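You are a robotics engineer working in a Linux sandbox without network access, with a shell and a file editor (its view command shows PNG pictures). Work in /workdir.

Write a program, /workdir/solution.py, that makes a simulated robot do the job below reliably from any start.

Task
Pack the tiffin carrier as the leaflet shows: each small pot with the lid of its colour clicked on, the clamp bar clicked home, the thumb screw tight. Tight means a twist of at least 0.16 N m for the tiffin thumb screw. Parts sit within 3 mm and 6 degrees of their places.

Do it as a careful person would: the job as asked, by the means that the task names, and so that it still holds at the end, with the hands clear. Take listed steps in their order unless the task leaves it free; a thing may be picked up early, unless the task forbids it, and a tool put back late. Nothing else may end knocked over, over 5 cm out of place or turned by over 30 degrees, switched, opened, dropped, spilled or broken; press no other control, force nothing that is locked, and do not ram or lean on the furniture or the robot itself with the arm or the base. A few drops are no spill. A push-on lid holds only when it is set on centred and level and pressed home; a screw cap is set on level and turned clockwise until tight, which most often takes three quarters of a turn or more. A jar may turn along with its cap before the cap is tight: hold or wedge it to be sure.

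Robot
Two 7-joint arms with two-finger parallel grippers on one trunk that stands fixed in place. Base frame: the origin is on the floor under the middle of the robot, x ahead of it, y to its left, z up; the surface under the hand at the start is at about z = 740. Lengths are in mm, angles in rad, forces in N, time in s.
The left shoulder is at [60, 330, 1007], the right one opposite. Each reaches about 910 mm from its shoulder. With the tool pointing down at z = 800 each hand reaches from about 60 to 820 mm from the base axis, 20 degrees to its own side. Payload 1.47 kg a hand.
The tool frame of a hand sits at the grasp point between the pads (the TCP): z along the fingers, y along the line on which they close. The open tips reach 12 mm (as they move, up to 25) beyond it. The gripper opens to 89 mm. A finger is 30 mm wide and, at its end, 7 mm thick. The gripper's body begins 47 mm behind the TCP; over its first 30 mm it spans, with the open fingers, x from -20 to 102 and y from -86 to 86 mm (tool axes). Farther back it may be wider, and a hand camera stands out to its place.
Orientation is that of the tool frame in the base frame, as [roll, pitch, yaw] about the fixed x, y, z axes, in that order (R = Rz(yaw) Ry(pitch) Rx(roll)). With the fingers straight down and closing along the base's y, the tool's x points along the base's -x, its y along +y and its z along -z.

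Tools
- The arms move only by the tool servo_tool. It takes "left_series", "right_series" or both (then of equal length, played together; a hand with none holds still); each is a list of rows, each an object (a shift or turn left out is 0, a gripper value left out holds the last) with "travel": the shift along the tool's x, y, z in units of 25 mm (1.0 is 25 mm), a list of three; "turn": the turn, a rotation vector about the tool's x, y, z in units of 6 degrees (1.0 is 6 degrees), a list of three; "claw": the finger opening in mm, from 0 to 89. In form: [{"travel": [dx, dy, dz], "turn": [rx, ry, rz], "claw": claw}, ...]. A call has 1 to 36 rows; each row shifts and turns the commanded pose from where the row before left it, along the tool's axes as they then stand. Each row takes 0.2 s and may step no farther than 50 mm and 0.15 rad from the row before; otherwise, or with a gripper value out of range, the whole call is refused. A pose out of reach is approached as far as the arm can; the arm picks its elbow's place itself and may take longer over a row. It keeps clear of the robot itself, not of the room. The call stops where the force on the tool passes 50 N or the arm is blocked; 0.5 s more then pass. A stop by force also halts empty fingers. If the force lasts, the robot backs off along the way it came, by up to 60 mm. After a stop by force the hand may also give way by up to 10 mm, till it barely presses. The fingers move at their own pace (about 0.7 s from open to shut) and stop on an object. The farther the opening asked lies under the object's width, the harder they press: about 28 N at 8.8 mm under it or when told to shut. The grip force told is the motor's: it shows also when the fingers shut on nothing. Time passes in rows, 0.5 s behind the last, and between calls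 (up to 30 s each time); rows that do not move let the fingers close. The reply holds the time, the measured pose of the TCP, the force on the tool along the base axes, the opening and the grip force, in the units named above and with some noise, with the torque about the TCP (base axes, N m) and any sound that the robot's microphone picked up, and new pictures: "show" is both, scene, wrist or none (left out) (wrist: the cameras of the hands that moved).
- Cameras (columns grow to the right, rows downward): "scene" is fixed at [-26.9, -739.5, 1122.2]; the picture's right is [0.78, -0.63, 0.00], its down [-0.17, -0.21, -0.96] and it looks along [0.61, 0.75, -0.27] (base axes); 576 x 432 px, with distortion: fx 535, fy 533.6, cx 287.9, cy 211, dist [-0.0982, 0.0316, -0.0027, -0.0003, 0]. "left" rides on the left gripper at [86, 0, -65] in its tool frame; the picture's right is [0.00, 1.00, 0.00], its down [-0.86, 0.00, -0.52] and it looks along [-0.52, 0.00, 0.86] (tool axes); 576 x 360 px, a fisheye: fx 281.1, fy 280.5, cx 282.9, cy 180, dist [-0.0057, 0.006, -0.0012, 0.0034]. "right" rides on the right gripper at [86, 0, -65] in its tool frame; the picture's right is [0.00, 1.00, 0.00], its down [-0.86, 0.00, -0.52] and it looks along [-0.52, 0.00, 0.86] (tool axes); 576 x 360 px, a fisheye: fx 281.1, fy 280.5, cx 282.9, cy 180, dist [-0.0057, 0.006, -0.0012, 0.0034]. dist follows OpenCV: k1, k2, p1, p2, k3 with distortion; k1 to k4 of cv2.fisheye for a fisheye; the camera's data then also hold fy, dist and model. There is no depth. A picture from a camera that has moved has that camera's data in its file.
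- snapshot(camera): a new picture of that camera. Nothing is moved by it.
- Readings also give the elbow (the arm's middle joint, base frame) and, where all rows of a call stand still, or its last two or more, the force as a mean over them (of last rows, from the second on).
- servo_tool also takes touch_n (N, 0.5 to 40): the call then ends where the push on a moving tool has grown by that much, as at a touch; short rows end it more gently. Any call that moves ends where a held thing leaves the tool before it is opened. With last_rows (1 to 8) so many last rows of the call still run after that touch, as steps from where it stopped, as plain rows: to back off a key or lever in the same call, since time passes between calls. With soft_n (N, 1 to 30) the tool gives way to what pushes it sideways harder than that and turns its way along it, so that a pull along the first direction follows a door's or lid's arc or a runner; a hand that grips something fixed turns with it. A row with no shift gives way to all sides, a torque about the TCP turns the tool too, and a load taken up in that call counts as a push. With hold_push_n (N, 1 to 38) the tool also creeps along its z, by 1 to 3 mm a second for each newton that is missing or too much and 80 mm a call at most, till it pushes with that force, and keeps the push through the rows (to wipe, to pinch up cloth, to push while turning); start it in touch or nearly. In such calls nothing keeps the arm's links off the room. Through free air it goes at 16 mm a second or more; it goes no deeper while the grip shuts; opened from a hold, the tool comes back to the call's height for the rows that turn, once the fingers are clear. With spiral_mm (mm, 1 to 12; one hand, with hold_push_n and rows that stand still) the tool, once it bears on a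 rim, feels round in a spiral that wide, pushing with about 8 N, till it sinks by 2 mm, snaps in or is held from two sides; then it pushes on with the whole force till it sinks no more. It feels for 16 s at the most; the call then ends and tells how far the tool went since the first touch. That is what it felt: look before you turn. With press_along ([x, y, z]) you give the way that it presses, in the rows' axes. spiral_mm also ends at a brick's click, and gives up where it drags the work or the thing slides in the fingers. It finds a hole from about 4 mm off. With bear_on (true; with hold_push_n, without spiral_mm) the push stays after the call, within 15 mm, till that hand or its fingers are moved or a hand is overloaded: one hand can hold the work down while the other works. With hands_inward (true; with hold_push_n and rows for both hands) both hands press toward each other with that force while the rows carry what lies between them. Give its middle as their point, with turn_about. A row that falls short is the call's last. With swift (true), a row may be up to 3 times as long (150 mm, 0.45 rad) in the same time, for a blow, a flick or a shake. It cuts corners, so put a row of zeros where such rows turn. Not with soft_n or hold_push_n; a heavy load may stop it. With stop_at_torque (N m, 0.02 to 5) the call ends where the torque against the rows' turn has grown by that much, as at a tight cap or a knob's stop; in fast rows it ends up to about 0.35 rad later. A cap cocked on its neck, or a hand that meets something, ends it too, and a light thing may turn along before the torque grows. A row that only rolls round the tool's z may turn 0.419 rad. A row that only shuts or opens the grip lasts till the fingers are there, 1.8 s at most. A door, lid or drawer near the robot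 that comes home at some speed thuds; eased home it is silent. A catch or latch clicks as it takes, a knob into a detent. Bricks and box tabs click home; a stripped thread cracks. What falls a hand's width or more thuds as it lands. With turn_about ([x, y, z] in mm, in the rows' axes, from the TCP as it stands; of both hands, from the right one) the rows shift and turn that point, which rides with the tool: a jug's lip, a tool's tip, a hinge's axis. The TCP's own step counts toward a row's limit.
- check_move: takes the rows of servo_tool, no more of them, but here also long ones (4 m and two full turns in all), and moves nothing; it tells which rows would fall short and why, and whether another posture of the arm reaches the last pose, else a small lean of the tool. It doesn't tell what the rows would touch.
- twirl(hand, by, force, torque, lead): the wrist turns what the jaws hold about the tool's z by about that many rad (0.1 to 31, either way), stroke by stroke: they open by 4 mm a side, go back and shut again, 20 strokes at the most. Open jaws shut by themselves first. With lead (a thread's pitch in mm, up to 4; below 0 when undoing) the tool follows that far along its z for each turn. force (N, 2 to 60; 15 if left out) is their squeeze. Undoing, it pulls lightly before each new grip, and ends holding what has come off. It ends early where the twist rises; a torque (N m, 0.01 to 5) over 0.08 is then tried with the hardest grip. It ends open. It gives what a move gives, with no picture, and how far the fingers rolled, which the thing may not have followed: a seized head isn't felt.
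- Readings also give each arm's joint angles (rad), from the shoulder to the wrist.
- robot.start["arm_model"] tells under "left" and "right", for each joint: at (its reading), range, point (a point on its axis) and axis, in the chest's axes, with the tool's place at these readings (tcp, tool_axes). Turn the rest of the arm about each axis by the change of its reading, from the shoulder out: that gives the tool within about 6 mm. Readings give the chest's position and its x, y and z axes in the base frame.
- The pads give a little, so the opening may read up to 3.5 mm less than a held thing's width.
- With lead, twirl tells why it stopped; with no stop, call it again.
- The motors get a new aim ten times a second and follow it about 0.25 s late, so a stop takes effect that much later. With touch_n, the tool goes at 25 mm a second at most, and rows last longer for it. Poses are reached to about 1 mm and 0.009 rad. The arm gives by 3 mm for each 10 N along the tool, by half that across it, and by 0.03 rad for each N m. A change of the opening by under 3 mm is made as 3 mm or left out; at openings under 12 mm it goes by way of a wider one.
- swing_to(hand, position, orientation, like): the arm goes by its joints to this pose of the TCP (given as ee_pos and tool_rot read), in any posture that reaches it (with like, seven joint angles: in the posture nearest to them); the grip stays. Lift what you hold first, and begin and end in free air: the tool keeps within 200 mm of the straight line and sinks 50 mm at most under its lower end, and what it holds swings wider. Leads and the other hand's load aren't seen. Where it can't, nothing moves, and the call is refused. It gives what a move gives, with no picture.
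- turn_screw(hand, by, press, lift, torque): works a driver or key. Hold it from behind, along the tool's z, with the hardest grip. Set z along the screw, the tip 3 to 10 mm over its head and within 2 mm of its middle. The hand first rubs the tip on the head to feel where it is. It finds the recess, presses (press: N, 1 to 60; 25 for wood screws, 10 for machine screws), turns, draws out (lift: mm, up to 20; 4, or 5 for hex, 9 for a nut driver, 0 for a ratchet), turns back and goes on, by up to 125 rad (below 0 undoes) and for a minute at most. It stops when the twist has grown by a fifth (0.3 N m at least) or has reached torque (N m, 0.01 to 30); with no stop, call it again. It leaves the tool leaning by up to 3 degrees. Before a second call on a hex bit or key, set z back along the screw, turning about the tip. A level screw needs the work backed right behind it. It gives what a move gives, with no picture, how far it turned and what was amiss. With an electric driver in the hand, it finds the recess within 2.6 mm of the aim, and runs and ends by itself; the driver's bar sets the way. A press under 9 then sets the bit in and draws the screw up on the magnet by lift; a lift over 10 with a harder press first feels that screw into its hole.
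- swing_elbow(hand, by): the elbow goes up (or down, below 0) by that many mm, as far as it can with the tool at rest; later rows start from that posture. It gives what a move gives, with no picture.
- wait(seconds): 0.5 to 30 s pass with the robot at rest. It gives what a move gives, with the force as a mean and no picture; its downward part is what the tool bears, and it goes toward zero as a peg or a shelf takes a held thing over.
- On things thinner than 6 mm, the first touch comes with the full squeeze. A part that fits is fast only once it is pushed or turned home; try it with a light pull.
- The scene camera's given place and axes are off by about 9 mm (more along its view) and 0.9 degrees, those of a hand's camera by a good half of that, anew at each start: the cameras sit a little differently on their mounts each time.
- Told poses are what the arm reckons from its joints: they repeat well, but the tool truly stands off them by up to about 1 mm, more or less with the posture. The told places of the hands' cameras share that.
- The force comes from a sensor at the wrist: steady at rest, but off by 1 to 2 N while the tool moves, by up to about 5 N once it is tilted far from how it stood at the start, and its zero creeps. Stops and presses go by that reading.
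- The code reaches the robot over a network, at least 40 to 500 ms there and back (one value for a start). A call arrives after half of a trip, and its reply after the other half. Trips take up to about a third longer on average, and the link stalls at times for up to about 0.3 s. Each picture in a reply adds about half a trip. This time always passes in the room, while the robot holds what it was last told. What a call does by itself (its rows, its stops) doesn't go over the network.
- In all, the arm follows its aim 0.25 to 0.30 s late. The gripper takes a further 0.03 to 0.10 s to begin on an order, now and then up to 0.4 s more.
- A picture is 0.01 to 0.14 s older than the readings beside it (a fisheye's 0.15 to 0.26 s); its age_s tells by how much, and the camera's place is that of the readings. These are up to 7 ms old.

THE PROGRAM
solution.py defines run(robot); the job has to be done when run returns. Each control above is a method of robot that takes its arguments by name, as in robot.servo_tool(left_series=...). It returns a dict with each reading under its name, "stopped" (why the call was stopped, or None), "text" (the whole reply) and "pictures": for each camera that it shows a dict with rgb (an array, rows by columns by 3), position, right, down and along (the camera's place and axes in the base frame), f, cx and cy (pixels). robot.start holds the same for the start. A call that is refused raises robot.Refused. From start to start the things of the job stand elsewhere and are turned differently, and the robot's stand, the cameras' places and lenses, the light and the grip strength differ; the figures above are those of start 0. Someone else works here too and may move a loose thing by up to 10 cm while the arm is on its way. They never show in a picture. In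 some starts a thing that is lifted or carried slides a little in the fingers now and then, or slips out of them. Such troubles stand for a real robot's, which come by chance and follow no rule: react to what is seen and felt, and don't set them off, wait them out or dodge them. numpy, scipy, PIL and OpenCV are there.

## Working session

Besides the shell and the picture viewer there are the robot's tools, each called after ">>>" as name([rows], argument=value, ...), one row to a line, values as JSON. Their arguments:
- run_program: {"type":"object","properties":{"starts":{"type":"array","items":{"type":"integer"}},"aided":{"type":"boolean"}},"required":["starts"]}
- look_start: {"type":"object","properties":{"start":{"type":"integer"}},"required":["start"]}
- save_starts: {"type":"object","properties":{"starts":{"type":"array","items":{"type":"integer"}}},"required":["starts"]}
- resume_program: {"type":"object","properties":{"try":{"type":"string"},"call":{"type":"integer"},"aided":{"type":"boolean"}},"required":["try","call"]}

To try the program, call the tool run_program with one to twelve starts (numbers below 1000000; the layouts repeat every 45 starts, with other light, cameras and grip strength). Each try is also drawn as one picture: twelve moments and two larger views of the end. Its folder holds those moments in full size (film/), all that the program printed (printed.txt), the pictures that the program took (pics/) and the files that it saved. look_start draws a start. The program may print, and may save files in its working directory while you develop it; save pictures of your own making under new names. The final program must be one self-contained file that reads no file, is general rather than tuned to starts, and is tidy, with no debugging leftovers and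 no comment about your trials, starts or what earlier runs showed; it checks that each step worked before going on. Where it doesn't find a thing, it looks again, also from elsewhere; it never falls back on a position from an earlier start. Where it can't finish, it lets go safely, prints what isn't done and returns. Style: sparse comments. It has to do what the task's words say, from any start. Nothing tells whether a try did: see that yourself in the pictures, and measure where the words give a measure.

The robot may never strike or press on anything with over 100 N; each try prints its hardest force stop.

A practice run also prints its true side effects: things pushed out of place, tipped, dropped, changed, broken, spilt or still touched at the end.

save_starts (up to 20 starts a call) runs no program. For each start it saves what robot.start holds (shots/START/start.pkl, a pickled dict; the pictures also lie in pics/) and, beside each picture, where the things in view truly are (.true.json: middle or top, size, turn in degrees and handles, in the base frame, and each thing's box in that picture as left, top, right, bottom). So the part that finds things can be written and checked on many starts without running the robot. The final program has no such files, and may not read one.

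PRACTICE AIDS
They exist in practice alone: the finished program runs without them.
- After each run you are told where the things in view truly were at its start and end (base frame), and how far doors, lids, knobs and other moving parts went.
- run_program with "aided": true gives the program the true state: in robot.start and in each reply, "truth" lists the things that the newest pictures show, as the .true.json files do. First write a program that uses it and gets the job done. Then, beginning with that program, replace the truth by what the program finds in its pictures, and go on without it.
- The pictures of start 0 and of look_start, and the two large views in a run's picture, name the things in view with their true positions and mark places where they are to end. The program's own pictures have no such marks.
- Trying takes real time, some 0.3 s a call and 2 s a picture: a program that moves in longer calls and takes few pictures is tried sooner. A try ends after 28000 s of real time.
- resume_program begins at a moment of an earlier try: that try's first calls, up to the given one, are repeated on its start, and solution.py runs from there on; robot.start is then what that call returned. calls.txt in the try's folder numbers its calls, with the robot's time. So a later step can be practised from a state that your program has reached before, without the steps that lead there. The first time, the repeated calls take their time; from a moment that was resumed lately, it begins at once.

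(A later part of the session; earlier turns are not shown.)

>>> run_program(starts=[38,39,40,41,42,43,44])

```text
start 38: the program ran to its end; ended at 1326 s after 613 calls; force stops 0; side effects: none; picture: runs/064_start38/film.png
truly, at the start (base frame, mm): rice tin middle [546.0, 238.0, 774.0], turned -6.0 degrees; dal tin middle [528.0, 505.0, 774.0], turned 93.0 degrees; egg curry tin middle [358.0, 513.0, 774.0], turned -11.0 degrees; divided tin middle [370.0, 265.0, 774.0], turned -90.0 degrees; chutney pot middle [461.0, -248.0, 764.0], turned 156.0 degrees; laddoo middle [286.0, 55.0, 768.0], turned -18.0 degrees; pickle pot middle [341.0, -41.0, 764.0], turned -161.0 degrees; laddoo middle [291.0, -315.0, 768.0], turned 16.0 degrees; tiffin lid middle [605.0, -105.0, 765.0], turned 92.0 degrees; chutney pot lid middle [388.0, 50.0, 758.0], turned -1.0 degrees; pickle pot lid middle [318.0, 129.0, 758.0], turned -105.0 degrees; tiffin clamp bar middle [535.0, -255.0, 770.0], turned -90.0 degrees; tiffin thumb screw middle [374.0, -256.0, 767.0], turned -61.0 degrees; tiffin frame middle [500.0, 90.0, 856.0], turned -90.0 degrees; tiffin parts board middle [450.0, 90.0, 757.0], turned -90.0 degrees
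truly, at the end (base frame, mm): rice tin middle [500.0, 91.0, 780.0], turned -89.0 degrees; dal tin middle [499.0, 91.0, 820.0], turned 91.0 degrees; egg curry tin middle [499.0, 91.0, 860.0], turned -88.0 degrees; divided tin middle [499.0, 91.0, 900.0], turned -89.0 degrees; chutney pot middle [532.0, 92.0, 895.0], turned 148.0 degrees; laddoo middle [500.0, 58.0, 899.0], turned 22.0 degrees; pickle pot middle [466.0, 91.0, 895.0], turned 161.0 degrees; laddoo middle [497.0, 125.0, 899.0], turned 105.0 degrees; tiffin lid middle [499.0, 91.0, 931.0], turned 51.0 degrees; pickle pot lid middle [466.0, 91.0, 904.0], turned -143.0 degrees; tiffin clamp bar middle [499.0, 91.0, 957.0], turned -88.0 degrees; tiffin thumb screw middle [499.0, 91.0, 964.0], turned -89.0 degrees
Trouble: the rice tin does not go into its place
Trouble: stopped in row 5 (right hand): the held thing left the tool; the commanded pose is now the measured one
Trouble: the divided tin is not seen in the hand

start 39: the program ran to its end; ended at 1047 s after 473 calls; force stops 0; side effects: none; picture: runs/064_start39/film.png
truly, at the start (base frame, mm): rice tin middle [485.0, 265.0, 774.0], turned -90.0 degrees; dal tin middle [528.0, 486.0, 774.0], turned 52.0 degrees; egg curry tin middle [292.0, 443.0, 774.0], turned 2.0 degrees; divided tin middle [320.0, 297.0, 774.0], turned -1.0 degrees; chutney pot middle [277.0, -45.0, 764.0], turned -66.0 degrees; laddoo middle [354.0, 2.0, 768.0], turned 134.0 degrees; pickle pot middle [272.0, -308.0, 764.0], turned 60.0 degrees; laddoo middle [382.0, -319.0, 768.0], turned -179.0 degrees; tiffin lid middle [582.0, -53.0, 762.0], turned 3.0 degrees; chutney pot lid middle [260.0, 198.0, 758.0], turned -179.0 degrees;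 pickle pot lid middle [289.0, -225.0, 758.0], turned 117.0 degrees; tiffin clamp bar middle [485.0, -255.0, 770.0], turned -90.0 degrees; tiffin thumb screw middle [431.0, -218.0, 767.0], turned 59.0 degrees; tiffin frame middle [450.0, 90.0, 856.0], turned -90.0 degrees; tiffin parts board middle [400.0, 90.0, 757.0], turned -90.0 degrees
truly, at the end (base frame, mm): rice tin middle [450.0, 90.0, 780.0], turned 91.0 degrees; dal tin middle [449.0, 90.0, 820.0], turned 90.0 degrees; egg curry tin middle [449.0, 90.0, 860.0], turned -89.0 degrees; divided tin middle [449.0, 90.0, 900.0], turned 91.0 degrees; pickle pot middle [415.0, 90.0, 895.0], turned 61.0 degrees; laddoo middle [448.0, 57.0, 899.0], turned -78.0 degrees; tiffin lid middle [449.0, 90.0, 931.0], turned -157.0 degrees; chutney pot lid middle [482.0, 90.0, 904.0], turned -147.0 degrees; pickle pot lid middle [415.0, 90.0, 904.0], turned 108.0 degrees; tiffin clamp bar middle [450.0, 90.0, 957.0], turned -90.0 degrees; tiffin thumb screw middle [450.0, 90.0, 964.0], turned -81.0 degrees

start 40: the program ran to its end; ended at 1101 s after 489 calls; force stops 0; side effects: none; picture: runs/064_start40/film.png
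truly, at the start (base frame, mm): rice tin middle [537.0, 356.0, 774.0], turned -3.0 degrees; dal tin middle [477.0, 564.0, 774.0], turned -2.0 degrees; egg curry tin middle [316.0, 587.0, 774.0], turned 3.0 degrees; divided tin middle [320.0, 365.0, 774.0], turned -90.0 degrees; chutney pot middle [279.0, -22.0, 764.0], turned 108.0 degrees; laddoo middle [260.0, 102.0, 768.0], turned 88.0 degrees; pickle pot middle [352.0, 243.0, 764.0], turned -52.0 degrees; laddoo middle [542.0, -235.0, 768.0], turned -62.0 degrees; tiffin lid middle [563.0, 32.0, 765.0], turned -25.0 degrees; chutney pot lid middle [276.0, 221.0, 758.0], turned -36.0 degrees; pickle pot lid middle [339.0, -126.0, 758.0], turned 9.0 degrees; tiffin clamp bar middle [485.0, -155.0, 770.0], turned -90.0 degrees; tiffin thumb screw middle [416.0, -101.0, 767.0], turned -146.0 degrees; tiffin frame middle [450.0, 190.0, 856.0], turned -90.0 degrees; tiffin parts board middle [400.0, 190.0, 757.0], turned -90.0 degrees
truly, at the end (base frame, mm): rice tin middle [448.0, 188.0, 780.0], turned -89.0 degrees; dal tin middle [449.0, 189.0, 820.0], turned -88.0 degrees; egg curry tin middle [449.0, 189.0, 860.0], turned -89.0 degrees; divided tin middle [449.0, 190.0, 900.0], turned -90.0 degrees; chutney pot middle [481.0, 190.0, 895.0], turned 56.0 degrees; laddoo middle [448.0, 223.0, 899.0], turned 118.0 degrees; laddoo middle [449.0, 157.0, 899.0], turned -3.0 degrees; tiffin lid middle [449.0, 189.0, 931.0], turned -75.0 degrees; chutney pot lid middle [481.0, 190.0, 904.0], turned -98.0 degrees; pickle pot lid middle [414.0, 189.0, 904.0], turned -20.0 degrees; tiffin clamp bar middle [449.0, 190.0, 957.0], turned -89.0 degrees; tiffin thumb screw middle [449.0, 190.0, 964.0], turned -72.0 degrees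; tiffin frame middle [449.0, 190.0, 856.0], turned -89.0 degrees; tiffin parts board middle [400.0, 190.0, 757.0], turned -90.0 degrees

start 41: the program ran to its end; ended at 1318 s after 808 calls; force stops 0; side effects: none; picture: runs/064_start41/film.png
truly, at the start (base frame, mm): rice tin middle [510.0, 140.0, 774.0], turned 175.0 degrees; dal tin middle [485.0, 340.0, 774.0], turned -90.0 degrees; egg curry tin middle [319.0, 369.0, 774.0], turned -19.0 degrees; divided tin middle [309.0, 174.0, 774.0], turned 138.0 degrees; chutney pot middle [205.0, -53.0, 757.0], turned -94.0 degrees; laddoo middle [322.0, -88.0, 768.0], turned 23.0 degrees; pickle pot middle [325.0, -214.0, 764.0], turned 20.0 degrees; laddoo middle [406.0, -432.0, 768.0], turned -153.0 degrees; tiffin lid middle [563.0, -185.0, 765.0], turned 60.0 degrees; chutney pot lid middle [320.0, 16.0, 758.0], turned -110.0 degrees; pickle pot lid middle [316.0, -370.0, 758.0], turned 56.0 degrees; tiffin clamp bar middle [485.0, -355.0, 770.0], turned -90.0 degrees; tiffin thumb screw middle [384.0, -309.0, 767.0], turned 117.0 degrees; tiffin frame middle [450.0, -10.0, 856.0], turned -90.0 degrees; tiffin parts board middle [400.0, -10.0, 757.0], turned -90.0 degrees; tiffin leaflet middle [782.0, 55.0, 873.0], turned -86.0 degrees
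truly, at the end (base frame, mm): rice tin middle [446.0, -13.0, 780.0], turned 90.0 degrees; dal tin middle [445.0, -14.0, 820.0], turned 90.0 degrees; egg curry tin middle [445.0, -14.0, 860.0], turned -90.0 degrees; divided tin middle [446.0, -14.0, 900.0], turned 90.0 degrees; chutney pot middle [479.0, -14.0, 895.0], turned -133.0 degrees; laddoo middle [445.0, 20.0, 899.0], turned 135.0 degrees; pickle pot middle [413.0, -14.0, 895.0], turned 10.0 degrees; laddoo middle [447.0, -48.0, 899.0], turned -51.0 degrees; tiffin lid middle [446.0, -14.0, 931.0], turned 10.0 degrees; pickle pot lid middle [413.0, -14.0, 904.0], turned 97.0 degrees; tiffin clamp bar middle [446.0, -12.0, 953.0], turned 90.0 degrees; tiffin thumb screw middle [385.0, -308.0, 767.0], turned 52.0 degrees
Trouble: stopped in row 4 (right hand): the held thing left the tool; the commanded pose is now the measured one
Trouble: the clamp bar could not be gripped
Trouble: the clamp bar does not sit in its place
Trouble: the clamp bar could not be gripped again
Trouble: the clamp bar could not be gripped again
Trouble: the clamp bar could not be gripped again
Trouble: the clamp bar could not be gripped again
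Trouble: the clamp bar could not be gripped again
Not done: the clamp bar clicked home; the thumb screw in the bar; the thumb screw tight

start 42: the program ran to its end; ended at 1072 s after 477 calls; force stops 0; side effects: none; picture: runs/064_start42/film.png
truly, at the start (base frame, mm): rice tin middle [561.0, 358.0, 774.0], turned 73.0 degrees; dal tin middle [575.0, 520.0, 774.0], turned -2.0 degrees; egg curry tin middle [371.0, 616.0, 774.0], turned -55.0 degrees; divided tin middle [370.0, 365.0, 774.0], turned -90.0 degrees; chutney pot middle [426.0, -38.0, 764.0], turned 172.0 degrees; laddoo middle [473.0, -153.0, 768.0], turned 15.0 degrees; pickle pot middle [401.0, 225.0, 764.0], turned -111.0 degrees; laddoo middle [431.0, 27.0, 768.0], turned -178.0 degrees; tiffin lid middle [594.0, 0.0, 765.0], turned -176.0 degrees; chutney pot lid middle [332.0, 144.0, 758.0], turned 163.0 degrees; pickle pot lid middle [303.0, 17.0, 758.0], turned 43.0 degrees; tiffin clamp bar middle [535.0, -155.0, 770.0], turned -90.0 degrees; tiffin thumb screw middle [478.0, -207.0, 767.0], turned 180.0 degrees; tiffin frame middle [500.0, 190.0, 856.0], turned -90.0 degrees; tiffin parts board middle [450.0, 190.0, 757.0], turned -90.0 degrees
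truly, at the end (base frame, mm): rice tin middle [500.0, 190.0, 780.0], turned -91.0 degrees; dal tin middle [500.0, 191.0, 820.0], turned -90.0 degrees; egg curry tin middle [500.0, 191.0, 860.0], turned 89.0 degrees; divided tin middle [501.0, 191.0, 900.0], turned -91.0 degrees; tiffin lid middle [501.0, 191.0, 932.0], turned -147.0 degrees; tiffin clamp bar middle [501.0, 191.0, 957.0], turned -91.0 degrees; tiffin thumb screw middle [501.0, 191.0, 964.0], turned 91.0 degrees; tiffin frame middle [501.0, 191.0, 856.0], turned -91.0 degrees; tiffin parts board middle [450.0, 190.0, 757.0], turned -90.0 degrees

start 43: the program ran to its end; ended at 1090 s after 487 calls; force stops 0; side effects: none; picture: runs/064_start43/film.png
truly, at the start (base frame, mm): rice tin middle [684.0, 249.0, 771.0], turned -92.0 degrees; dal tin middle [649.0, 451.0, 774.0], turned 139.0 degrees; egg curry tin middle [424.0, 512.0, 774.0], turned 22.0 degrees; divided tin middle [394.0, 254.0, 774.0], turned -69.0 degrees; chutney pot middle [396.0, 128.0, 764.0], turned 168.0 degrees; laddoo middle [419.0, -201.0, 768.0], turned 103.0 degrees; pickle pot middle [516.0, -26.0, 764.0], turned 18.0 degrees; laddoo middle [482.0, -433.0, 758.0], turned -143.0 degrees; tiffin lid middle [646.0, -74.0, 765.0], turned 64.0 degrees; chutney pot lid middle [438.0, -28.0, 758.0], turned 127.0 degrees; pickle pot lid middle [358.0, -294.0, 758.0], turned -174.0 degrees; tiffin clamp bar middle [585.0, -255.0, 770.0], turned -90.0 degrees; tiffin thumb screw middle [410.0, -341.0, 756.0], turned -19.0 degrees; tiffin frame middle [550.0, 90.0, 856.0], turned -90.0 degrees; tiffin parts board middle [500.0, 90.0, 757.0], turned -90.0 degrees
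truly, at the end (base frame, mm): rice tin middle [550.0, 89.0, 780.0], turned -88.0 degrees; dal tin middle [550.0, 90.0, 820.0], turned -89.0 degrees; egg curry tin middle [549.0, 90.0, 860.0], turned -88.0 degrees; divided tin middle [550.0, 90.0, 900.0], turned -88.0 degrees; chutney pot middle [583.0, 91.0, 895.0], turned 123.0 degrees; laddoo middle [551.0, 58.0, 899.0], turned -170.0 degrees; pickle pot middle [516.0, 89.0, 895.0], turned 110.0 degrees; laddoo middle [549.0, 123.0, 900.0], turned -43.0 degrees; tiffin lid middle [550.0, 90.0, 931.0], turned 33.0 degrees; chutney pot lid middle [583.0, 91.0, 904.0], turned 129.0 degrees; pickle pot lid middle [516.0, 89.0, 904.0], turned -172.0 degrees; tiffin clamp bar middle [550.0, 89.0, 957.0], turned -88.0 degrees; tiffin thumb screw middle [550.0, 89.0, 964.0], turned -84.0 degrees
Trouble: the dal tin does not go into its place

start 44: the program ran to its end; ended at 1091 s after 503 calls; force stops 0; side effects: none; picture: runs/064_start44/film.png
truly, at the start (base frame, mm): rice tin middle [531.0, 302.0, 774.0], turned -167.0 degrees; dal tin middle [485.0, 490.0, 774.0], turned -90.0 degrees; egg curry tin middle [320.0, 490.0, 774.0], turned -90.0 degrees; divided tin middle [305.0, 264.0, 774.0], turned 179.0 degrees; chutney pot middle [286.0, -38.0, 764.0], turned 27.0 degrees; laddoo middle [439.0, -164.0, 768.0], turned 89.0 degrees; pickle pot middle [346.0, -287.0, 764.0], turned -48.0 degrees; laddoo middle [336.0, 122.0, 768.0], turned 117.0 degrees; tiffin lid middle [513.0, -46.0, 765.0], turned -77.0 degrees; chutney pot lid middle [259.0, 46.0, 758.0], turned 147.0 degrees; pickle pot lid middle [276.0, 122.0, 758.0], turned -104.0 degrees; tiffin clamp bar middle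 [485.0, -205.0, 770.0], turned -90.0 degrees; tiffin thumb screw middle [243.0, -168.0, 766.0], turned -20.0 degrees; tiffin frame middle [450.0, 140.0, 856.0], turned -90.0 degrees; tiffin parts board middle [400.0, 140.0, 757.0], turned -90.0 degrees; tiffin leaflet middle [789.0, 240.0, 873.0], turned -98.0 degrees
truly, at the end (base frame, mm): rice tin middle [450.0, 139.0, 780.0], turned -92.0 degrees; dal tin middle [451.0, 139.0, 820.0], turned 88.0 degrees; egg curry tin middle [451.0, 139.0, 860.0], turned -92.0 degrees; divided tin middle [451.0, 139.0, 900.0], turned -92.0 degrees; chutney pot middle [484.0, 138.0, 895.0], turned -25.0 degrees; laddoo middle [450.0, 106.0, 899.0], turned 178.0 degrees; pickle pot middle [417.0, 140.0, 895.0], turned 1.0 degrees; tiffin lid middle [450.0, 139.0, 932.0], turned -107.0 degrees; chutney pot lid middle [484.0, 138.0, 904.0], turned 84.0 degrees; pickle pot lid middle [417.0, 140.0, 904.0], turned -136.0 degrees; tiffin clamp bar middle [450.0, 139.0, 957.0], turned -91.0 degrees; tiffin thumb screw middle [450.0, 139.0, 964.0], turned -74.0 degrees; tiffin frame middle [450.0, 139.0, 856.0], turned -91.0 degrees; tiffin parts board middle [400.0, 140.0, 757.0], turned -90.0 degrees
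```

View /workdir/runs/064_start41/film.png

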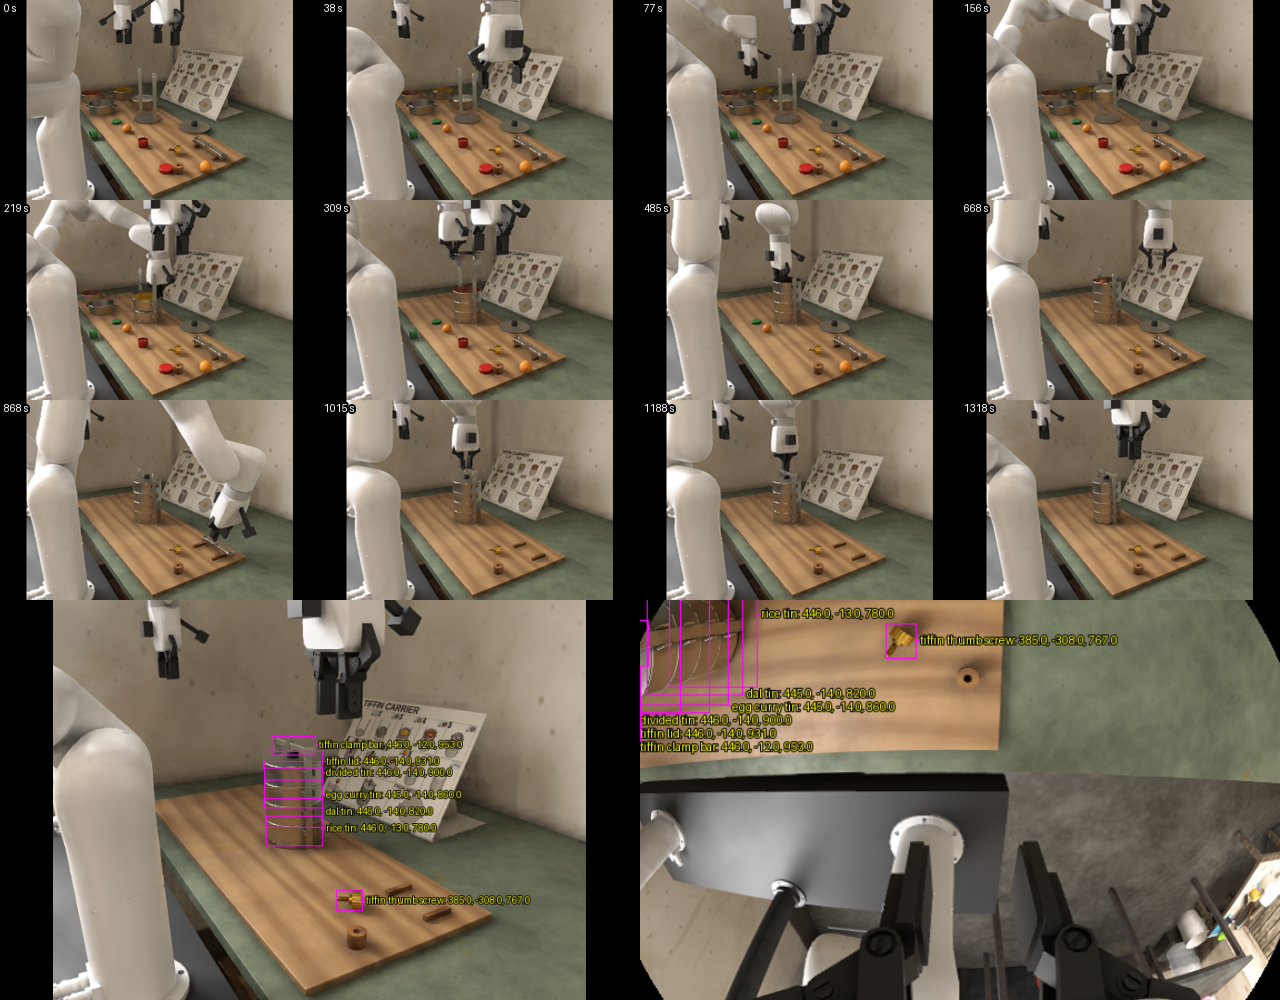

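```bash
cd /workdir && ls runs/064_start41 && cat runs/064_start41/printed.txt && ls runs/064_start41/pics | wc -l && cat src/m_job.py
```

```text
calls.txt
film
film.png
pics
printed.txt
solution.py
Trouble: stopped in row 4 (right hand): the held thing left the tool; the commanded pose is now the measured one
Trouble: the clamp bar could not be gripped
Trouble: the clamp bar does not sit in its place
Trouble: the clamp bar could not be gripped again
Trouble: the clamp bar could not be gripped again
Trouble: the clamp bar could not be gripped again
Trouble: the clamp bar could not be gripped again
Trouble: the clamp bar could not be gripped again
Not done: the clamp bar clicked home; the thumb screw in the bar; the thumb screw tight
290


# ---------------------------------------------------------------- the job

Step = namedtuple('Step', 'words work args vital', defaults=((), True))
SEAT, SIDES = (-7, 0.7), (0, np.pi)
NUDGES = 1.3 * np.array([(0, 0, 0), (0, 0, 0), (1, 0, 0), (-1, 0, 0), (0, 1, 0), (0, -1, 0),
                         (1, 1, 0), (-1, -1, 0), (1, -1, 0), (-1, 1, 0), (2, 0, 0), (-2, 0, 0)])


class Hold:
    """A thing's pose in the hand. A round thing's y axis is taken along the line on which the fingers close."""

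    def __init__(self, arm, thing):
        self.arm, self.thing, self.width = arm, thing, arm.width
        self.take(thing.p, thing.R)
        grip = self.p - self.R[:, 2] * self.p[2] / self.R[2, 2]
        if isinstance(thing, Tin):
            self.p = self.p - grip + [0, np.sign(grip[1]) * TIN_WALL, 0]
        else:
            self.p[1] -= self.p[1] if thing.lying else grip[1]

    def take(self, p, R):
        if self.thing.round:
            x = unit(np.cross(self.arm.R[:, 1], R[:, 2]))
            R = np.c_[x, np.cross(R[:, 2], x), R[:, 2]]
        self.p, self.R = self.arm.R.T @ (p - self.arm.p), self.arm.R.T @ R

    @property
    def pose(self):
        return self.arm.p + self.arm.R @ self.p, self.arm.R @ self.R

    @property
    def gripped(self):
        return self.arm.squeezing and self.arm.width > self.width - 1.5

    @property
    def slipping(self):
        """Whether a tin hangs askew, or has slid so far that only its rim is left between the fingers."""
        left = tip_depth(self.width) + TIN_HEIGHT - self.p[2]
        return isinstance(self.thing, Tin) and (left < 8 or norm(self.R[:2, 2]) > 0.09)

    def hand(self, p, R):
        """The hand's pose that puts the thing at this pose."""
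        return p - R @ self.R.T @ self.p, R @ self.R.T

    def let_go(self):
        self.thing.p, self.thing.R = self.last_pose = self.pose

    def regrips(self):
        """Grasps for taking the thing the same way again: where it was let go, and where it is now."""
        thing, (p, R) = self.thing, self.last_pose
        poses = (p, R), (thing.p, spin(bearing((R if thing.round else thing.R)[:, 0])))
        return [Grasp(*self.hand(*pose), thing.opening, thing.width) for pose in poses]

    def outline(self):
        """Points on the thing and the hand, in the tool frame."""
        return np.vstack([self.p + self.thing.hull() @ self.R.T, hand_points(round(self.width))])

    def height_over(self, level, R):
        """How high the hand has to be for the thing and the fingers to clear a level."""
        return max(level - (self.outline() @ R[2]).min(), CRUISE - 5)

    def measure(self, view):
        """Finds the thing in the hand: about as it was gripped, or else wherever it has slid to."""
        thing, (p, R) = self.thing, self.pose
        pivot = (self.arm.p + self.arm.R[:, 2] * 17 - p) @ R[:, 2]
        axes = np.eye(3) if isinstance(thing, Screw) else view.R
        fit = surest(Fit([view], thing.shape, p, R, thing.slid, reaches, axes, pivot)
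                     for reaches in ((8, 4, 2.5, 2), (22, 12, 6, 3, 2)))
        if not self.gripped or fit.score < 0.3:
            raise Trouble(f'the {thing.name} is not seen in the hand')
        kept = Fit([view], thing.shape, p, R, thing.gripped, (5, 2.5, 2), axes)
        # One picture tells little about a shift along the line of sight.
        shift, tilt = fit.p - p, norm(fit.R[:, 2] - R[:, 2]) * thing.radius
        close = norm(np.cross(shift, unit(p - view.eye))) < 1.6 and norm(shift) < 6 and tilt < 1.5
        if norm(kept.p - p) < 1.6 and (close or kept.score > 0.8 * fit.score):
            fit = kept
        self.take(fit.p, fit.R)

    def mask(self, view):
        p, R = self.pose
        return view.without(p + self.thing.hull() @ R.T)


class Job:
    def __init__(self, robot):
        state = dict(robot.start)
        self.arms = self.left, self.right = Arm(robot, 'left', state), Arm(robot, 'right', state)
        self.scene, self.refused = Scene(), robot.Refused
        self.arm = self.hold = self.last = None

    def park(self):
        if self.arm:
            self.arm.retire()
        self.arm = None

    def use(self, arm):
        if self.arm is not arm:
            self.park()
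        self.arm = arm
        return arm

    def serves(self, arm):
        return arm.spare(at(self.scene.frame.p, 950)) > 20

    def arm_for(self, p):
        """The arm on that side of the carrier, unless only the other one reaches both this place and the carrier."""
        arms = self.arms if p[1] > self.scene.frame.p[1] + 60 else self.arms[::-1]
        return max(arms, key=lambda arm: (min(arm.spare(p), 15), self.serves(arm)))

    def view_from(self, arm, p, yaw):
        self.use(arm)
        if p[2] >= CRUISE or norm((arm.p - p)[:2]) > 20:
            arm.travel(at(p, max(p[2], CRUISE)), down(yaw), claw=89)
        if p[2] < CRUISE:
            arm.move(arm.within(p), down(yaw))
        return self.scene.unpacked(arm.look()) if self.scene.packed else arm.look()

    # finding things

    def survey(self):
        scene, views = self.scene, []
        for arm in self.arms:
            arm.retire()
        for dx in (0, 80, -80):
            for arm, stations in ((self.left, [(450, 200, 270), (540, 280, 180), (450, 300, 90)]),
                                  (self.right, [(450, -100, 90), (520, -180, 180), (430, -180, 270)])):
                views += [self.view_from(arm, np.array([x + dx, y, 1060.0]), rad(yaw)) for x, y, yaw in stations]
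            if scene.find_frame(views):
                break
        else:
            raise Trouble('the frame is not found')
        over_frame = [(0, 0, CRUISE, 270), (0, 0, CRUISE, 90)]
        for arm, stations in ((self.right, [(-110, -390, CRUISE, 270), (-70, -390, CRUISE, 180)]
                               + [(-60, -250, 880, yaw) for yaw in (90, 180, 270)] + over_frame),
                              (self.left, [(-50, 290, 900, yaw) for yaw in (90, 180, 270)] + over_frame)):
            views += [self.view_from(arm, at(scene.frame.p, z) + [dx, dy, 0], rad(yaw)) for dx, dy, z, yaw in stations]
            calibrate(arm, views, [scene.frame], True)
        scene.measure_board(views)
        missing = scene.search(scene.loose, views, scene.board.p, (260, 580))
        flat = [thing for thing in scene.loose
                if thing not in missing and thing.p[2] == BOARD and scene.inside(thing.p) > 5]
        for arm in (self.right, self.left):
            calibrate(arm, views, [scene.frame] + flat, False)
        scene.measure_frame(views[-2:])
        for thing in missing:
            self.hunt(thing)

    def hunt(self, thing):
        """Looks for a thing around where it was last, then all over the table."""
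        scene, views, last = self.scene, [], thing.p
        if last is not None:
            arm = self.arm_for(last)
            for yaw in (180, 180 + 70 * arm.sign, 180 - 70 * arm.sign):
                spot = at(last, CRUISE + 20) + 10 * heading(rad(yaw))
                views.append(self.view_from(arm, spot, bearing(spot - arm.shoulder) + rad(yaw)))
                if not scene.search([thing], views, last, 170):
                    return
        for dy in (-420, -250, -80, 110, 260, 390):
            arm = self.left if dy > 0 else self.right
            for dx, yaw in ((-90, 180), (40, 180), (-60, 90 * -arm.sign)):
                views.append(self.view_from(arm, at(scene.board.p, CRUISE + 10) + [dx + 50, dy, 0], rad(yaw)))
            if not scene.search([thing], views, scene.board.p + [0, dy, 0], 330, 0.45):
                return
        raise Trouble(f'the {thing.name} is not found')

    # taking and setting down

    def choose_grasp(self, arm, thing, failed):
        """The best grasp, and how much room the hand has there."""
        blocks = self.scene.blocks([thing])

        def room(grasp):
            return self.scene.clearance(grasp.p + hand_points(grasp.opening) @ grasp.R.T, blocks)

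        def merit(grasp):
            roll = abs(arm.roll(grasp.p, grasp.R))
            if roll > 2.45:
                return -np.inf
            free = room(grasp)
            tried = sum(angle_between(other.R, grasp.R) < 0.35 and other.width == grasp.width for other in failed)
            return (min(free, 12) + 5 * min(free - 5, 0) + 12 * grasp.direct - grasp.cost - 15 * tried
                    + 2 * min(arm.spare(grasp.p, grasp.R), 0) - arm.cramped(grasp.p, grasp.R)
                    - 1.5 * roll - 1.5 * angle_between(arm.R, grasp.R))

        best = max(thing.grasps(), key=merit)
        return best, room(best)

    def approach(self, arm, thing, views, failed, sure):
        """Comes down over a thing in stages, looking at each; gives the grasp, or None if it must begin anew."""
        scene = self.scene
        grasp, _ = self.choose_grasp(arm, thing, failed)
        arm.travel(at(grasp.p, CRUISE), down(yaw_of(grasp.R)), claw=grasp.opening)
        for stage, height in enumerate((95, 38, None)):
            view = scene.unpacked(arm.look())
            if stage == 0:
                scene.review(view, thing)
            if facing([view], thing.p, thing.radius):
                if scene.still_there(thing, view, stage == 0):
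                    views.append(view)
                    scene.refine(thing, views)
                elif not sure:
                    views.clear()
                    if scene.search([thing], [view], thing.p, 130, 0.45, 3):
                        self.hunt(thing)
                    return None
            last, (grasp, room) = grasp, self.choose_grasp(arm, thing, failed)
            strayed = norm(grasp.p - last.p) > 20 or angle_between(grasp.R, last.R) > 0.4
            if strayed or not height and grasp.width != last.width:
                return None
            if height:
                guard = {'touch_n': 8} if room < 3 else {}
                if arm.go(arm.within(grasp.p + UP * height), grasp.R, claw=grasp.opening, **guard)['stopped']:
                    failed.append(grasp)
                    return None
        return grasp

    def close_on(self, thing, grasp):
        """Down to a grasp, and grips; tells whether the thing is in the hand."""
        arm = self.arm
        if not (arm.feel(grasp.p + UP * 24, grasp.R, 5, 8) or arm.feel(grasp.p, grasp.R, 3, 5)):
            arm.settle(grasp.p, grasp.R)
        if norm(arm.p - grasp.p) < 2.5:
            arm.grip(thing.squeeze)
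            if arm.squeezing and abs(arm.width - grasp.width) < 2.5:
                self.hold = Hold(arm, thing)
                return True
            arm.grip(grasp.opening)
        return False

    def lift(self):
        """Up and, as far as there is room, in from the board's edge."""
        arm, thing, scene = self.arm, self.hold.thing, self.scene
        points, blocks = arm.p + self.hold.outline() @ arm.R.T, scene.blocks([thing])
        shares = () if isinstance(thing, (Bar, Screw)) else (1, 0.6, 0.3)
        for way in (UP * 55 + share * scene.inward(thing.p, thing.radius + 40) for share in shares):
            room = min(scene.clearance(points + way * s, blocks) for s in np.linspace(0.1, 1, 10))
            if room > 6 and arm.spare(arm.p + way) > 0:
                return arm.move(arm.p + way, step=12)
        arm.move(arm.p + UP * 25, step=8)

    def take(self, thing):
        """Grips a thing and lifts it; tells whether it can go to its place as it is held."""
        views, failed, sure = [], [], False
        for _ in range(10):
            if thing.p is None:
                self.hunt(thing)
            arm, before = self.use(self.arm_for(thing.p)), thing.p
            grasp = self.approach(arm, thing, views, failed, sure)
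            sure = not grasp and norm(thing.p - before) < 5
            if grasp:
                if self.close_on(thing, grasp):
                    self.lift()
                    return grasp.direct and self.serves(arm)
                views.clear()
                failed.append(grasp)
        raise Trouble(f'the {thing.name} could not be gripped')

    def fetch(self, thing):
        for _ in range(4):
            if self.take(thing):
                return self.hold
            self.set_aside()
        raise Trouble(f'the {thing.name} could not be gripped the right way')

    def carry(self, p, R):
        """Over everything, to above where the thing has this pose."""
        hold, arm = self.hold, self.arm
        hand, axes = hold.hand(p, R)
        if max(axes[2, 2], arm.R[2, 2]) > -0.8 and angle_between(axes, arm.R) > 0.3:
            arm.rise(1060)
            arm.move(arm.within(at((arm.p + hand) / 2, 1060)), down(yaw_of(axes)), step=30)
            arm.move(arm.within(at(hand, 1060)), axes, step=30)
        else:
            arm.rise(hold.height_over(OVERHEAD, arm.R))
        arm.move(arm.within(at(hand, hold.height_over(OVERHEAD, axes))), axes, step=30)

    def lower(self, p, R, legs, force, slack):
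        """Down onto a place in legs (height, step), of which the last may end in a touch; tells if it got there."""
        arm = self.arm
        hand, axes = self.hold.hand(p, R)
        for height, step in legs[:-1]:
            if arm.feel(hand + UP * height, axes, step, force + step / 2) and arm.p[2] > hand[2] + height + 1:
                return False
        for extra in (0, 2):
            arm.feel(hand + UP * legs[-1][0], axes, legs[-1][1], force + extra)
            if arm.p[2] < hand[2] + slack:
                return arm.p[2] > hand[2] - 4.5
        return False

    def release(self, opening):
        self.last, self.hold = self.hold, None
        self.last.let_go()
        self.arm.grip(opening)

    def free_pose(self, barred):
        """A pose on the board for what the hand holds, with room around it and within easy reach."""
        hold, arm, scene = self.hold, self.arm, self.scene
        thing, blocks = hold.thing, scene.blocks([hold.thing])
        taker = max((arm, *self.arms), key=self.serves)
        spots = (scene.board.p + ground(np.zeros(3), BOARD_HALF - 45)[::8, ::8] @ scene.board.R.T).reshape(-1, 3)
        room = (norm(spots[:, None, :2] - blocks[:, :2], axis=2) - blocks[:, 3]).min(1) - thing.radius
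        apart = norm(spots - scene.frame.p, axis=1) - thing.radius
        reach = [min(arm.spare(at(spot, CRUISE)), taker.spare(at(spot, CRUISE)), 0) for spot in spots]
        merit = np.minimum(room, 45) + np.minimum(apart, 150) / 2 - norm(spots - hold.pose[0], axis=1) / 30 + reach
< truncated lines 324-354 >
...ng.R = at(hold.thing.p, z), R
                return arm.move(arm.p + UP * 45, step=10)
            barred.append(p)
        raise Trouble(f'the {hold.thing.name} could not be set down')

    def put(self, place, legs, force=2.0, slack=2.5):
        """Brings what the hand holds to its place in the carrier, looking at both before it goes down."""
        hold, arm = self.hold, self.arm
        for tried, nudge in enumerate(NUDGES):
            self.carry(*place())
            view = arm.look()
            hold.measure(view)
            if hold.slipping or not self.scene.follow_carrier([hold.mask(view)]):
                break
            (p, R), arm.snapped = place(), False
            if self.lower(p + R @ nudge, R, legs, force, slack + tried / 8):
                return
        self.set_aside()
        views = self.look_round()
        self.scene.follow_carrier(views)
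        self.scene.measure_frame(views)
        raise Trouble(f'the {hold.thing.name} does not go into its place')

    def regrip(self, thing):
        """Takes a thing out of the carrier: a tin wherever there is room, else the way it was put in."""
        arm = self.arm
        grasps = [self.choose_grasp(arm, thing, [])[0]] if isinstance(thing, Tin) else []
        for grasp in grasps + (self.last.regrips() if self.last and self.last.thing is thing else []):
            arm.travel(at(grasp.p, CRUISE), grasp.R, claw=grasp.opening)
            if self.close_on(thing, grasp):
                arm.move(arm.p + UP * 25, step=4)
                if not grasp.direct:
                    self.set_aside()
                    self.fetch(thing)
                return
        raise Trouble(f'the {thing.name} could not be gripped again')

    def pack(self, thing, put, check):
        """Puts a thing in and checks it; one that sits badly is taken out and put in anew."""
        if not self.scene.carries(thing):
            self.fetch(thing)
            put(self.hold, self.arm)
        if not check():
            self.regrip(thing)
            put(self.hold, self.arm)
            if not check():
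                raise Trouble(f'the {thing.name} does not sit in its place')
        self.scene.pack(thing)

    def look_in(self, yaw=np.pi, height=995):
        """A view into the top of the carrier, which is measured again."""
        arm = self.arm
        arm.rise(height, 12)
        arm.move(arm.within(at(self.scene.frame.p + 40 * heading(yaw), height)), down(yaw), claw=70)
        return arm.look()

    def look_round(self):
        return [self.look_in(np.pi + rad(angle) * self.arm.sign, CRUISE) for angle in (-60, 0)]

    def find_inside(self, thing, shape, z, height=995):
        """Measures a thing that lies level at this height in the carrier, from other sides too if need be."""
        R = spin(bearing(thing.R[:, 0]))
        for yaw in rad([180, 130, 230]):
            view = self.look_in(yaw, height)
            self.scene.follow_carrier([view])
            for shifts in ([0], [10 * heading(way) for way in YAWS[::6]]):
                fit = surest(Fit([view], shape, at(thing.p, z) + shift, R, thing.free, reaches)
                             for shift in shifts for reaches in ((6, 3, 2), (16, 8, 4, 2)))
                if fit.score > 0.4:
                    return thing.take(fit)
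        self.scene.lose(thing)
        raise Trouble(f'the {thing.name} is not seen in the carrier')

    def touch(self, p, R):
        """Sets the shut finger tips on a point from above; gives the height at which they met it."""
        arm = self.arm
        arm.rise(p[2] + tip_depth(0) + 10, 8)
        arm.grip(0)
        arm.move(p + UP * (tip_depth(0) + 9), R, step=25)
        arm.feel(p + UP * (tip_depth(0) - 6), R, 1, 2)
        return arm.p[2] - tip_depth(0)

    def click(self, p, R):
        """Presses on a point harder and harder till a snap is heard, unless what lies there is too high."""
        arm = self.arm
        if self.touch(p, R) < p[2] + 4.5:
            arm.press(38)
        arm.move(arm.p + UP * 15, step=5)
        return arm.snapped

    # the leaflet's steps

    def nested(self, thing, level, free):
        """Whether a tin or the lid lies level and all the way down in the one below."""
        scene, frame, views = self.scene, self.scene.frame, self.look_round()
        flat, fit = scene.find_in_frame(thing, views, level, free)
        low = fit.p[2] + TIN_RADIUS * norm(fit.R[:2, 2]) < level + 2.6
        scene.measure_frame(views, 0 if low and norm((flat.p - frame.p)[:2]) < 5 else 32)
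        thing.take(flat if low else fit)
        return low and norm((flat.p - frame.p)[:2]) < 5 and (thing.round or abs(flat.R[:, 0] @ frame.R[:, 1]) < 0.1)

    def stack(self, tin):
        scene, frame = self.scene, self.scene.frame
        level = BOARD + BASE_HEIGHT if scene.top is frame else scene.top.p[2] + TIN_PITCH

        def put(hold, arm):
            def effort(R):
                hand, axes = hold.hand(at(frame.p, OVERHEAD), frame.R @ R)
                return max(abs(arm.roll(hand, axes)), 2.2) * 1000 - arm.spare(hand)

            half_turn = min((np.eye(3), spin(np.pi)), key=effort)
            legs = [(964 - level, 3), (952 - level, 1), (9, 3), SEAT]
            self.put(lambda: (at((frame.p + scene.top.p) / 2, level), frame.R @ half_turn), legs, 3, 1)
            self.release(tin.opening)

        self.pack(tin, put, lambda: self.nested(tin, level, 'xyzabc'))

    def outward(self, angle):
        """From the divided tin's middle to a compartment; angle 0 is the one nearest to the robot."""
        way = self.scene.tins[-1].R[:, 1]
        return spin(angle) @ (-np.sign(way[0]) * way)

    def compartment(self, angle, radius=COMPARTMENT):
        return self.scene.tins[-1].p + UP * TIN_FLOOR + radius * self.outward(angle)

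    def in_compartment(self, thing, shape, angle):
        self.find_inside(thing, shape, self.compartment(angle)[2])
        placed = norm(thing.p - self.compartment(angle)) < thing.leeway
        thing.leeway = min(thing.leeway + 0.15, 2.8)
        return placed

    def set_pot(self, pot, angle):
        pot.offset = -6 * np.cos(angle)

        def put(hold, arm):
            self.put(lambda: (self.compartment(angle), spin(bearing(self.outward(0)))), [(47, 3), (4, 2), SEAT])
            self.release(pot.opening)

        self.pack(pot, put, lambda: self.in_compartment(pot, pot_rim, angle))

    def close_pot(self, cap, pot, angle):
        cap.offset, seat = -5 * np.cos(angle), pot.p[2] + CAP_SEAT

        def put(hold, arm):
            self.put(lambda: (at(pot.p, seat), spin(bearing(self.outward(0)))), [(31, 3), (11, 2), SEAT])
            self.release(cap.opening)

        def check():
            self.find_inside(cap, cap_top, seat)
            return norm((cap.p - pot.p)[:2]) < 5 and self.click(cap.p + UP * cap.height, down(bearing(self.outward(0))))

        self.pack(cap, put, check)

    def draw(self, thing, shift):
        """Draws a thing along the divided tin's floor with the finger tips on its top."""
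        self.touch(thing.p + UP * thing.height, down(bearing(self.outward(0))))
        self.arm.move(self.arm.p + shift + 0.8 * unit(shift), step=0.6, hold_push_n=2)
        self.arm.move(self.arm.p + UP * 15, step=5)

    def centre_pots(self):
        for cap, angle in zip(self.scene.caps, SIDES):
            for leeway in (1.1, 1.3, 1.6, 2.0, 2.4):
                self.find_inside(cap, cap_top, self.compartment(angle)[2] + CAP_SEAT)
                off = at(self.compartment(angle) - cap.p, 0)
                if norm(off) < leeway:
                    break
                self.draw(cap, off)
            else:
                raise Trouble(f'the pot with the {cap.name} does not stay in its place')

    def set_laddoo(self, laddoo, angle):
        """The fingers only fit in at one place between the pots' lids and the wall, and stay clear of the dividers."""
        def way():
            yaws = bearing(self.outward(angle)) + np.array([0, np.pi])
            return spin(min(yaws, key=lambda yaw: abs(self.arm.roll(self.compartment(angle), down(yaw)))))

        def beyond(R):
            """How much farther out than the fingers' middle it would lie."""
            return (R @ self.hold.R.T @ self.hold.p) @ self.outward(angle)

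        def put(hold, arm):
            if not -2 < beyond(way()) < 1.2:
                self.set_aside()
                self.fetch(laddoo)
            R, legs = way(), [(50, 3), (8, 2), (1.5, 0.7)]
            self.put(lambda: (self.compartment(angle, np.clip(COMPARTMENT, 33.2 + beyond(R), 34 + beyond(R))), R),
                     legs, 2, 5)
            self.release(laddoo.opening)

        def check():
            """One that lies beyond the fingers' reach is rolled back."""
            for _ in range(5):
                placed = self.in_compartment(laddoo, laddoo_shape, angle)
                off = self.compartment(angle) - laddoo.p
                if not 4.2 < norm(off) < 16:
                    break
                self.draw(laddoo, 1.6 * off)
            return placed

        self.pack(laddoo, put, check)

    def set_lid(self, lid):
        frame, tin = self.scene.frame, self.scene.tins[-1]
        level = tin.p[2] + TIN_PITCH

        def put(hold, arm):
            legs = [(46, 3), (33, 1), (9, 3), SEAT]
            self.put(lambda: (at((frame.p + 2 * tin.p) / 3, level), spin(np.pi)), legs, 2, 2.8)
            arm.press(6)
            self.release(lid.opening)

        self.pack(lid, put, lambda: self.nested(lid, level, 'xyzab'))

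    def clamp(self, bar):
        frame = self.scene.frame

        def put(hold, arm):
            half_turn = min((np.eye(3), spin(np.pi)), key=lambda R: abs(arm.roll(*hold.hand(frame.p, frame.R @ R))))
            self.put(lambda: (frame.p + UP * (BAR_SEAT + 1), frame.R @ half_turn), [(14, 3), (5, 1), SEAT], 3)
            self.release(bar.opening)

        def check():
            self.find_inside(bar, bar_shape, BOARD + BAR_SEAT, 1035)
            yaws = bearing(bar.R[:, 0]) + np.array([0, np.pi])
            R = down(min(yaws, key=lambda yaw: abs(self.arm.roll(bar.p, down(yaw)))))
            return norm((bar.p - frame.p)[:2]) < 5 and self.click(bar.p + UP * bar.height, R)

        self.pack(bar, put, check)

    def screw_in_bar(self, screw, z):
        arm, bar = self.arm, self.scene.bar
        for yaw in rad([180, 150, 210]):
            arm.travel(at(bar.p, 1050), down(bearing(bar.p - arm.shoulder) + yaw), claw=50)
            view = arm.look()
            self.scene.follow_carrier([view])
            fit = Fit([view], screw_head, at(bar.p, z))
            if fit.score > 0.4 and norm((fit.p - bar.p)[:2]) < 4:
                screw.take(fit)
                return True
        return False

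    def start_screw(self, screw):
        """With a level hand: first the tip on the bar beside the hole, which tells its height, then into the hole."""
        bar = self.scene.bar

        def put(hold, arm):
            R = spin(bearing(bar.p - arm.shoulder) - rad(60) * arm.sign + np.pi)
            beside = 28 * bar.R[:, 0] * np.sign(bar.R[1, 0]) * arm.sign + UP * SCREW_ON_BAR
            self.put(lambda: (bar.p + beside, R), [(14, 3), SEAT], 3, 14)
            arm.feel(arm.p - UP * 14, arm.R, 0.7, 3)
            p, axes = hold.pose
            hold.take(at(p, bar.p[2] + SCREW_ON_BAR), axes)
            self.put(lambda: (bar.p + UP * SCREW_LOOSE, R), [(16, 3), SEAT], 3, 3.5)
            self.release(45)
            arm.move(arm.p + UP * 50, step=15)
            arm.retire()

        def check():
            if not self.screw_in_bar(screw, bar.p[2] + SCREW_LOOSE):
                self.scene.lose(screw)
                raise Trouble(f'the {screw.name} is not seen in the bar')
            return True

        self.pack(screw, put, check)

    def tighten(self, screw):
        arm, lowest = self.arm, self.scene.bar.p[2] + SCREW_TIGHT
        if not self.screw_in_bar(screw, screw.p[2]):
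            raise Trouble(f'the {screw.name} is not seen in the bar')
        R = down(yaw_of(arm.R))
        arm.settle(screw.p + UP * 36, R)
        arm.feel(screw.p + UP * 18, R, 3, 4)
        for calls in range(1, 5):
            stopped = arm.call('twirl', hand=arm.side, by=18, force=10, torque=0.06, lead=1.25)['stopped']
            arm.move(at(screw.p, max(screw.p[2] - 3.5 * calls, lowest) + 18), R)
            if stopped:
                break
        tight = 'twist' in (stopped or '') and arm.twist(0.22)
        screw.p = at(screw.p, self.touch(at(screw.p, lowest + 11), R) - 7)
        arm.rise(1040, 10)
        if not tight or screw.p[2] > lowest + 3:
            raise Trouble(f'the {screw.name} is not tight')

    def steps(self):
        scene = self.scene
        return [Step('the frame found', self.survey),
                *(Step(f'the {tin.name} in the frame', self.stack, (tin,)) for tin in scene.tins),
                *(Step(f'the {pot.name} in its compartment', self.set_pot, (pot, side))
                  for pot, side in zip(scene.pots, SIDES)),
                *(Step(f'the {cap.name} clicked on', self.close_pot, (cap, pot, side))
                  for cap, pot, side in zip(scene.caps, scene.pots, SIDES)),
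                Step('the closed pots centred', self.centre_pots, vital=False),
                *(Step(f'the {laddoo.name} in its place', self.set_laddoo, (laddoo, side + np.pi / 2), vital=False)
                  for laddoo, side in zip(scene.laddoos, SIDES)),
                Step('the pots still in their places', self.centre_pots, vital=False),
                Step('the lid on', self.set_lid, (scene.lid,)),
                Step('the clamp bar clicked home', self.clamp, (scene.bar,)),
                Step('the thumb screw in the bar', self.start_screw, (scene.screw,)),
                Step('the thumb screw tight', self.tighten, (scene.screw,))]

    def free_hand(self):
        """Sets down what the hand still holds; what it has lost will be looked for below it."""
        hold, arm = self.hold, self.arm
        if hold and hold.gripped:
            self.set_aside()
        elif hold:
            self.last, self.hold = hold, None
            hold.let_go()
            hold.thing.p = at(hold.thing.p, BOARD)
        if arm:
            arm.rise(CRUISE, 12)

    def attempt(self, work, args=()):
        for _ in range(8):
            try:
                self.free_hand()
                work(*args)
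                return True
            except (Trouble, self.refused) as trouble:
                print('Trouble:', trouble)
        return False


def run(robot):
    job, undone = Job(robot), []
    for step in job.steps():
        if any(failed.vital for failed in undone) or not job.attempt(step.work, step.args):
            undone.append(step)
    job.attempt(job.park)
    if undone:
        print('Not done:', '; '.join(step.words for step in undone))
```

```bash
cd /workdir && awk 'NR>=385 && NR<=500' runs/064_start41/calls.txt | cut -c1-220; ls runs/064_start41/pics | grep png | tail -45 | tr '\n' ' '
```

```text
385 719.1 s servo_tool
386 719.9 s servo_tool
387 720.9 s servo_tool
388 722.3 s servo_tool
389 723.5 s servo_tool
390 725.9 s servo_tool
391 727.2 s servo_tool
392 728.0 s servo_tool
393 729.4 s servo_tool
394 730.2 s servo_tool
395 731.4 s servo_tool
396 732.2 s servo_tool
397 733.2 s servo_tool
398 734.0 s servo_tool
399 735.2 s servo_tool
400 737.4 s servo_tool
401 738.2 s servo_tool
402 739.0 s servo_tool
403 740.1 s servo_tool
404 741.3 s servo_tool
405 743.5 s servo_tool
406 748.8 s servo_tool
407 749.5 s servo_tool
408 750.8 s servo_tool
409 751.5 s servo_tool
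410 752.6 s servo_tool
411 753.4 s servo_tool
412 754.6 s servo_tool
413 756.8 s servo_tool
414 757.6 s servo_tool
415 758.4 s servo_tool
416 759.1 s servo_tool
417 760.3 s servo_tool
418 761.5 s servo_tool
419 763.7 s servo_tool
420 764.4 s servo_tool
421 765.2 s servo_tool
422 766.4 s servo_tool
423 767.2 s servo_tool
424 768.2 s servo_tool
425 769.0 s servo_tool
426 770.3 s servo_tool
427 772.4 s servo_tool
428 773.6 s servo_tool
429 774.8 s servo_tool
430 777.0 s servo_tool
431 782.1 s servo_tool
432 782.9 s servo_tool
433 784.1 s servo_tool
434 784.9 s servo_tool
435 786.0 s servo_tool
436 786.7 s servo_tool
437 788.0 s servo_tool
438 790.3 s servo_tool
439 791.5 s servo_tool
440 792.5 s servo_tool
441 794.7 s servo_tool
442 799.9 s servo_tool
443 800.6 s servo_tool
444 801.9 s servo_tool
445 802.7 s servo_tool
446 803.7 s servo_tool
447 804.5 s servo_tool
448 805.7 s servo_tool
449 808.1 s servo_tool
450 809.2 s servo_tool
451 810.4 s servo_tool
452 812.6 s servo_tool
453 817.8 s servo_tool
454 818.6 s servo_tool
455 820.1 s servo_tool
456 820.9 s servo_tool
457 822.1 s servo_tool
458 822.9 s servo_tool
459 824.1 s servo_tool
460 826.3 s servo_tool
461 827.1 s servo_tool
462 828.3 s servo_tool
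463 829.4 s servo_tool
464 831.6 s servo_tool
465 836.8 s servo_tool
466 837.5 s servo_tool
467 839.0 s servo_tool
468 839.8 s servo_tool
469 840.8 s servo_tool
470 841.6 s servo_tool
471 843.6 s servo_tool
472 845.0 s servo_tool
473 845.8 s servo_tool
474 847.0 s servo_tool
475 847.8 s servo_tool
476 848.8 s servo_tool
477 849.6 s servo_tool
478 850.8 s servo_tool
479 853.0 s servo_tool
480 854.0 s servo_tool
481 855.0 s servo_tool
482 857.3 s servo_tool
483 862.5 s servo_tool
484 863.2 s servo_tool
485 864.5 s servo_tool
486 865.2 s servo_tool
487 866.3 s servo_tool
488 867.0 s servo_tool
489 868.3 s servo_tool
490 870.5 s servo_tool
491 871.2 s servo_tool
492 872.0 s servo_tool
493 873.2 s servo_tool
494 874.1 s servo_tool
495 878.5 s servo_tool
496 879.7 s servo_tool
497 880.5 s servo_tool
498 881.7 s servo_tool
499 882.5 s servo_tool
500 883.5 s servo_tool
455_right.png 457_right.png 467_right.png 469_right.png 471_right.png 479_right.png 481_right.png 483_right.png 490_right.png 492_right.png 494_right.png 501_right.png 503_right.png 505_right.png 514_right.png 516_right.png 518_right.png 521_right.png 523_right.png 525_right.png 532_right.png 534_right.png 536_right.png 546_right.png 548_right.png 550_right.png 557_right.png 562_right.png 567_right.png 574_right.png 579_right.png 586_right.png 616_right.png 621_right.png 626_right.png 632_right.png 638_right.png 643_right.png 648_right.png 655_right.png 680_right.png 716_right.png 754_right.png 790_right.png 829_right.png 
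```

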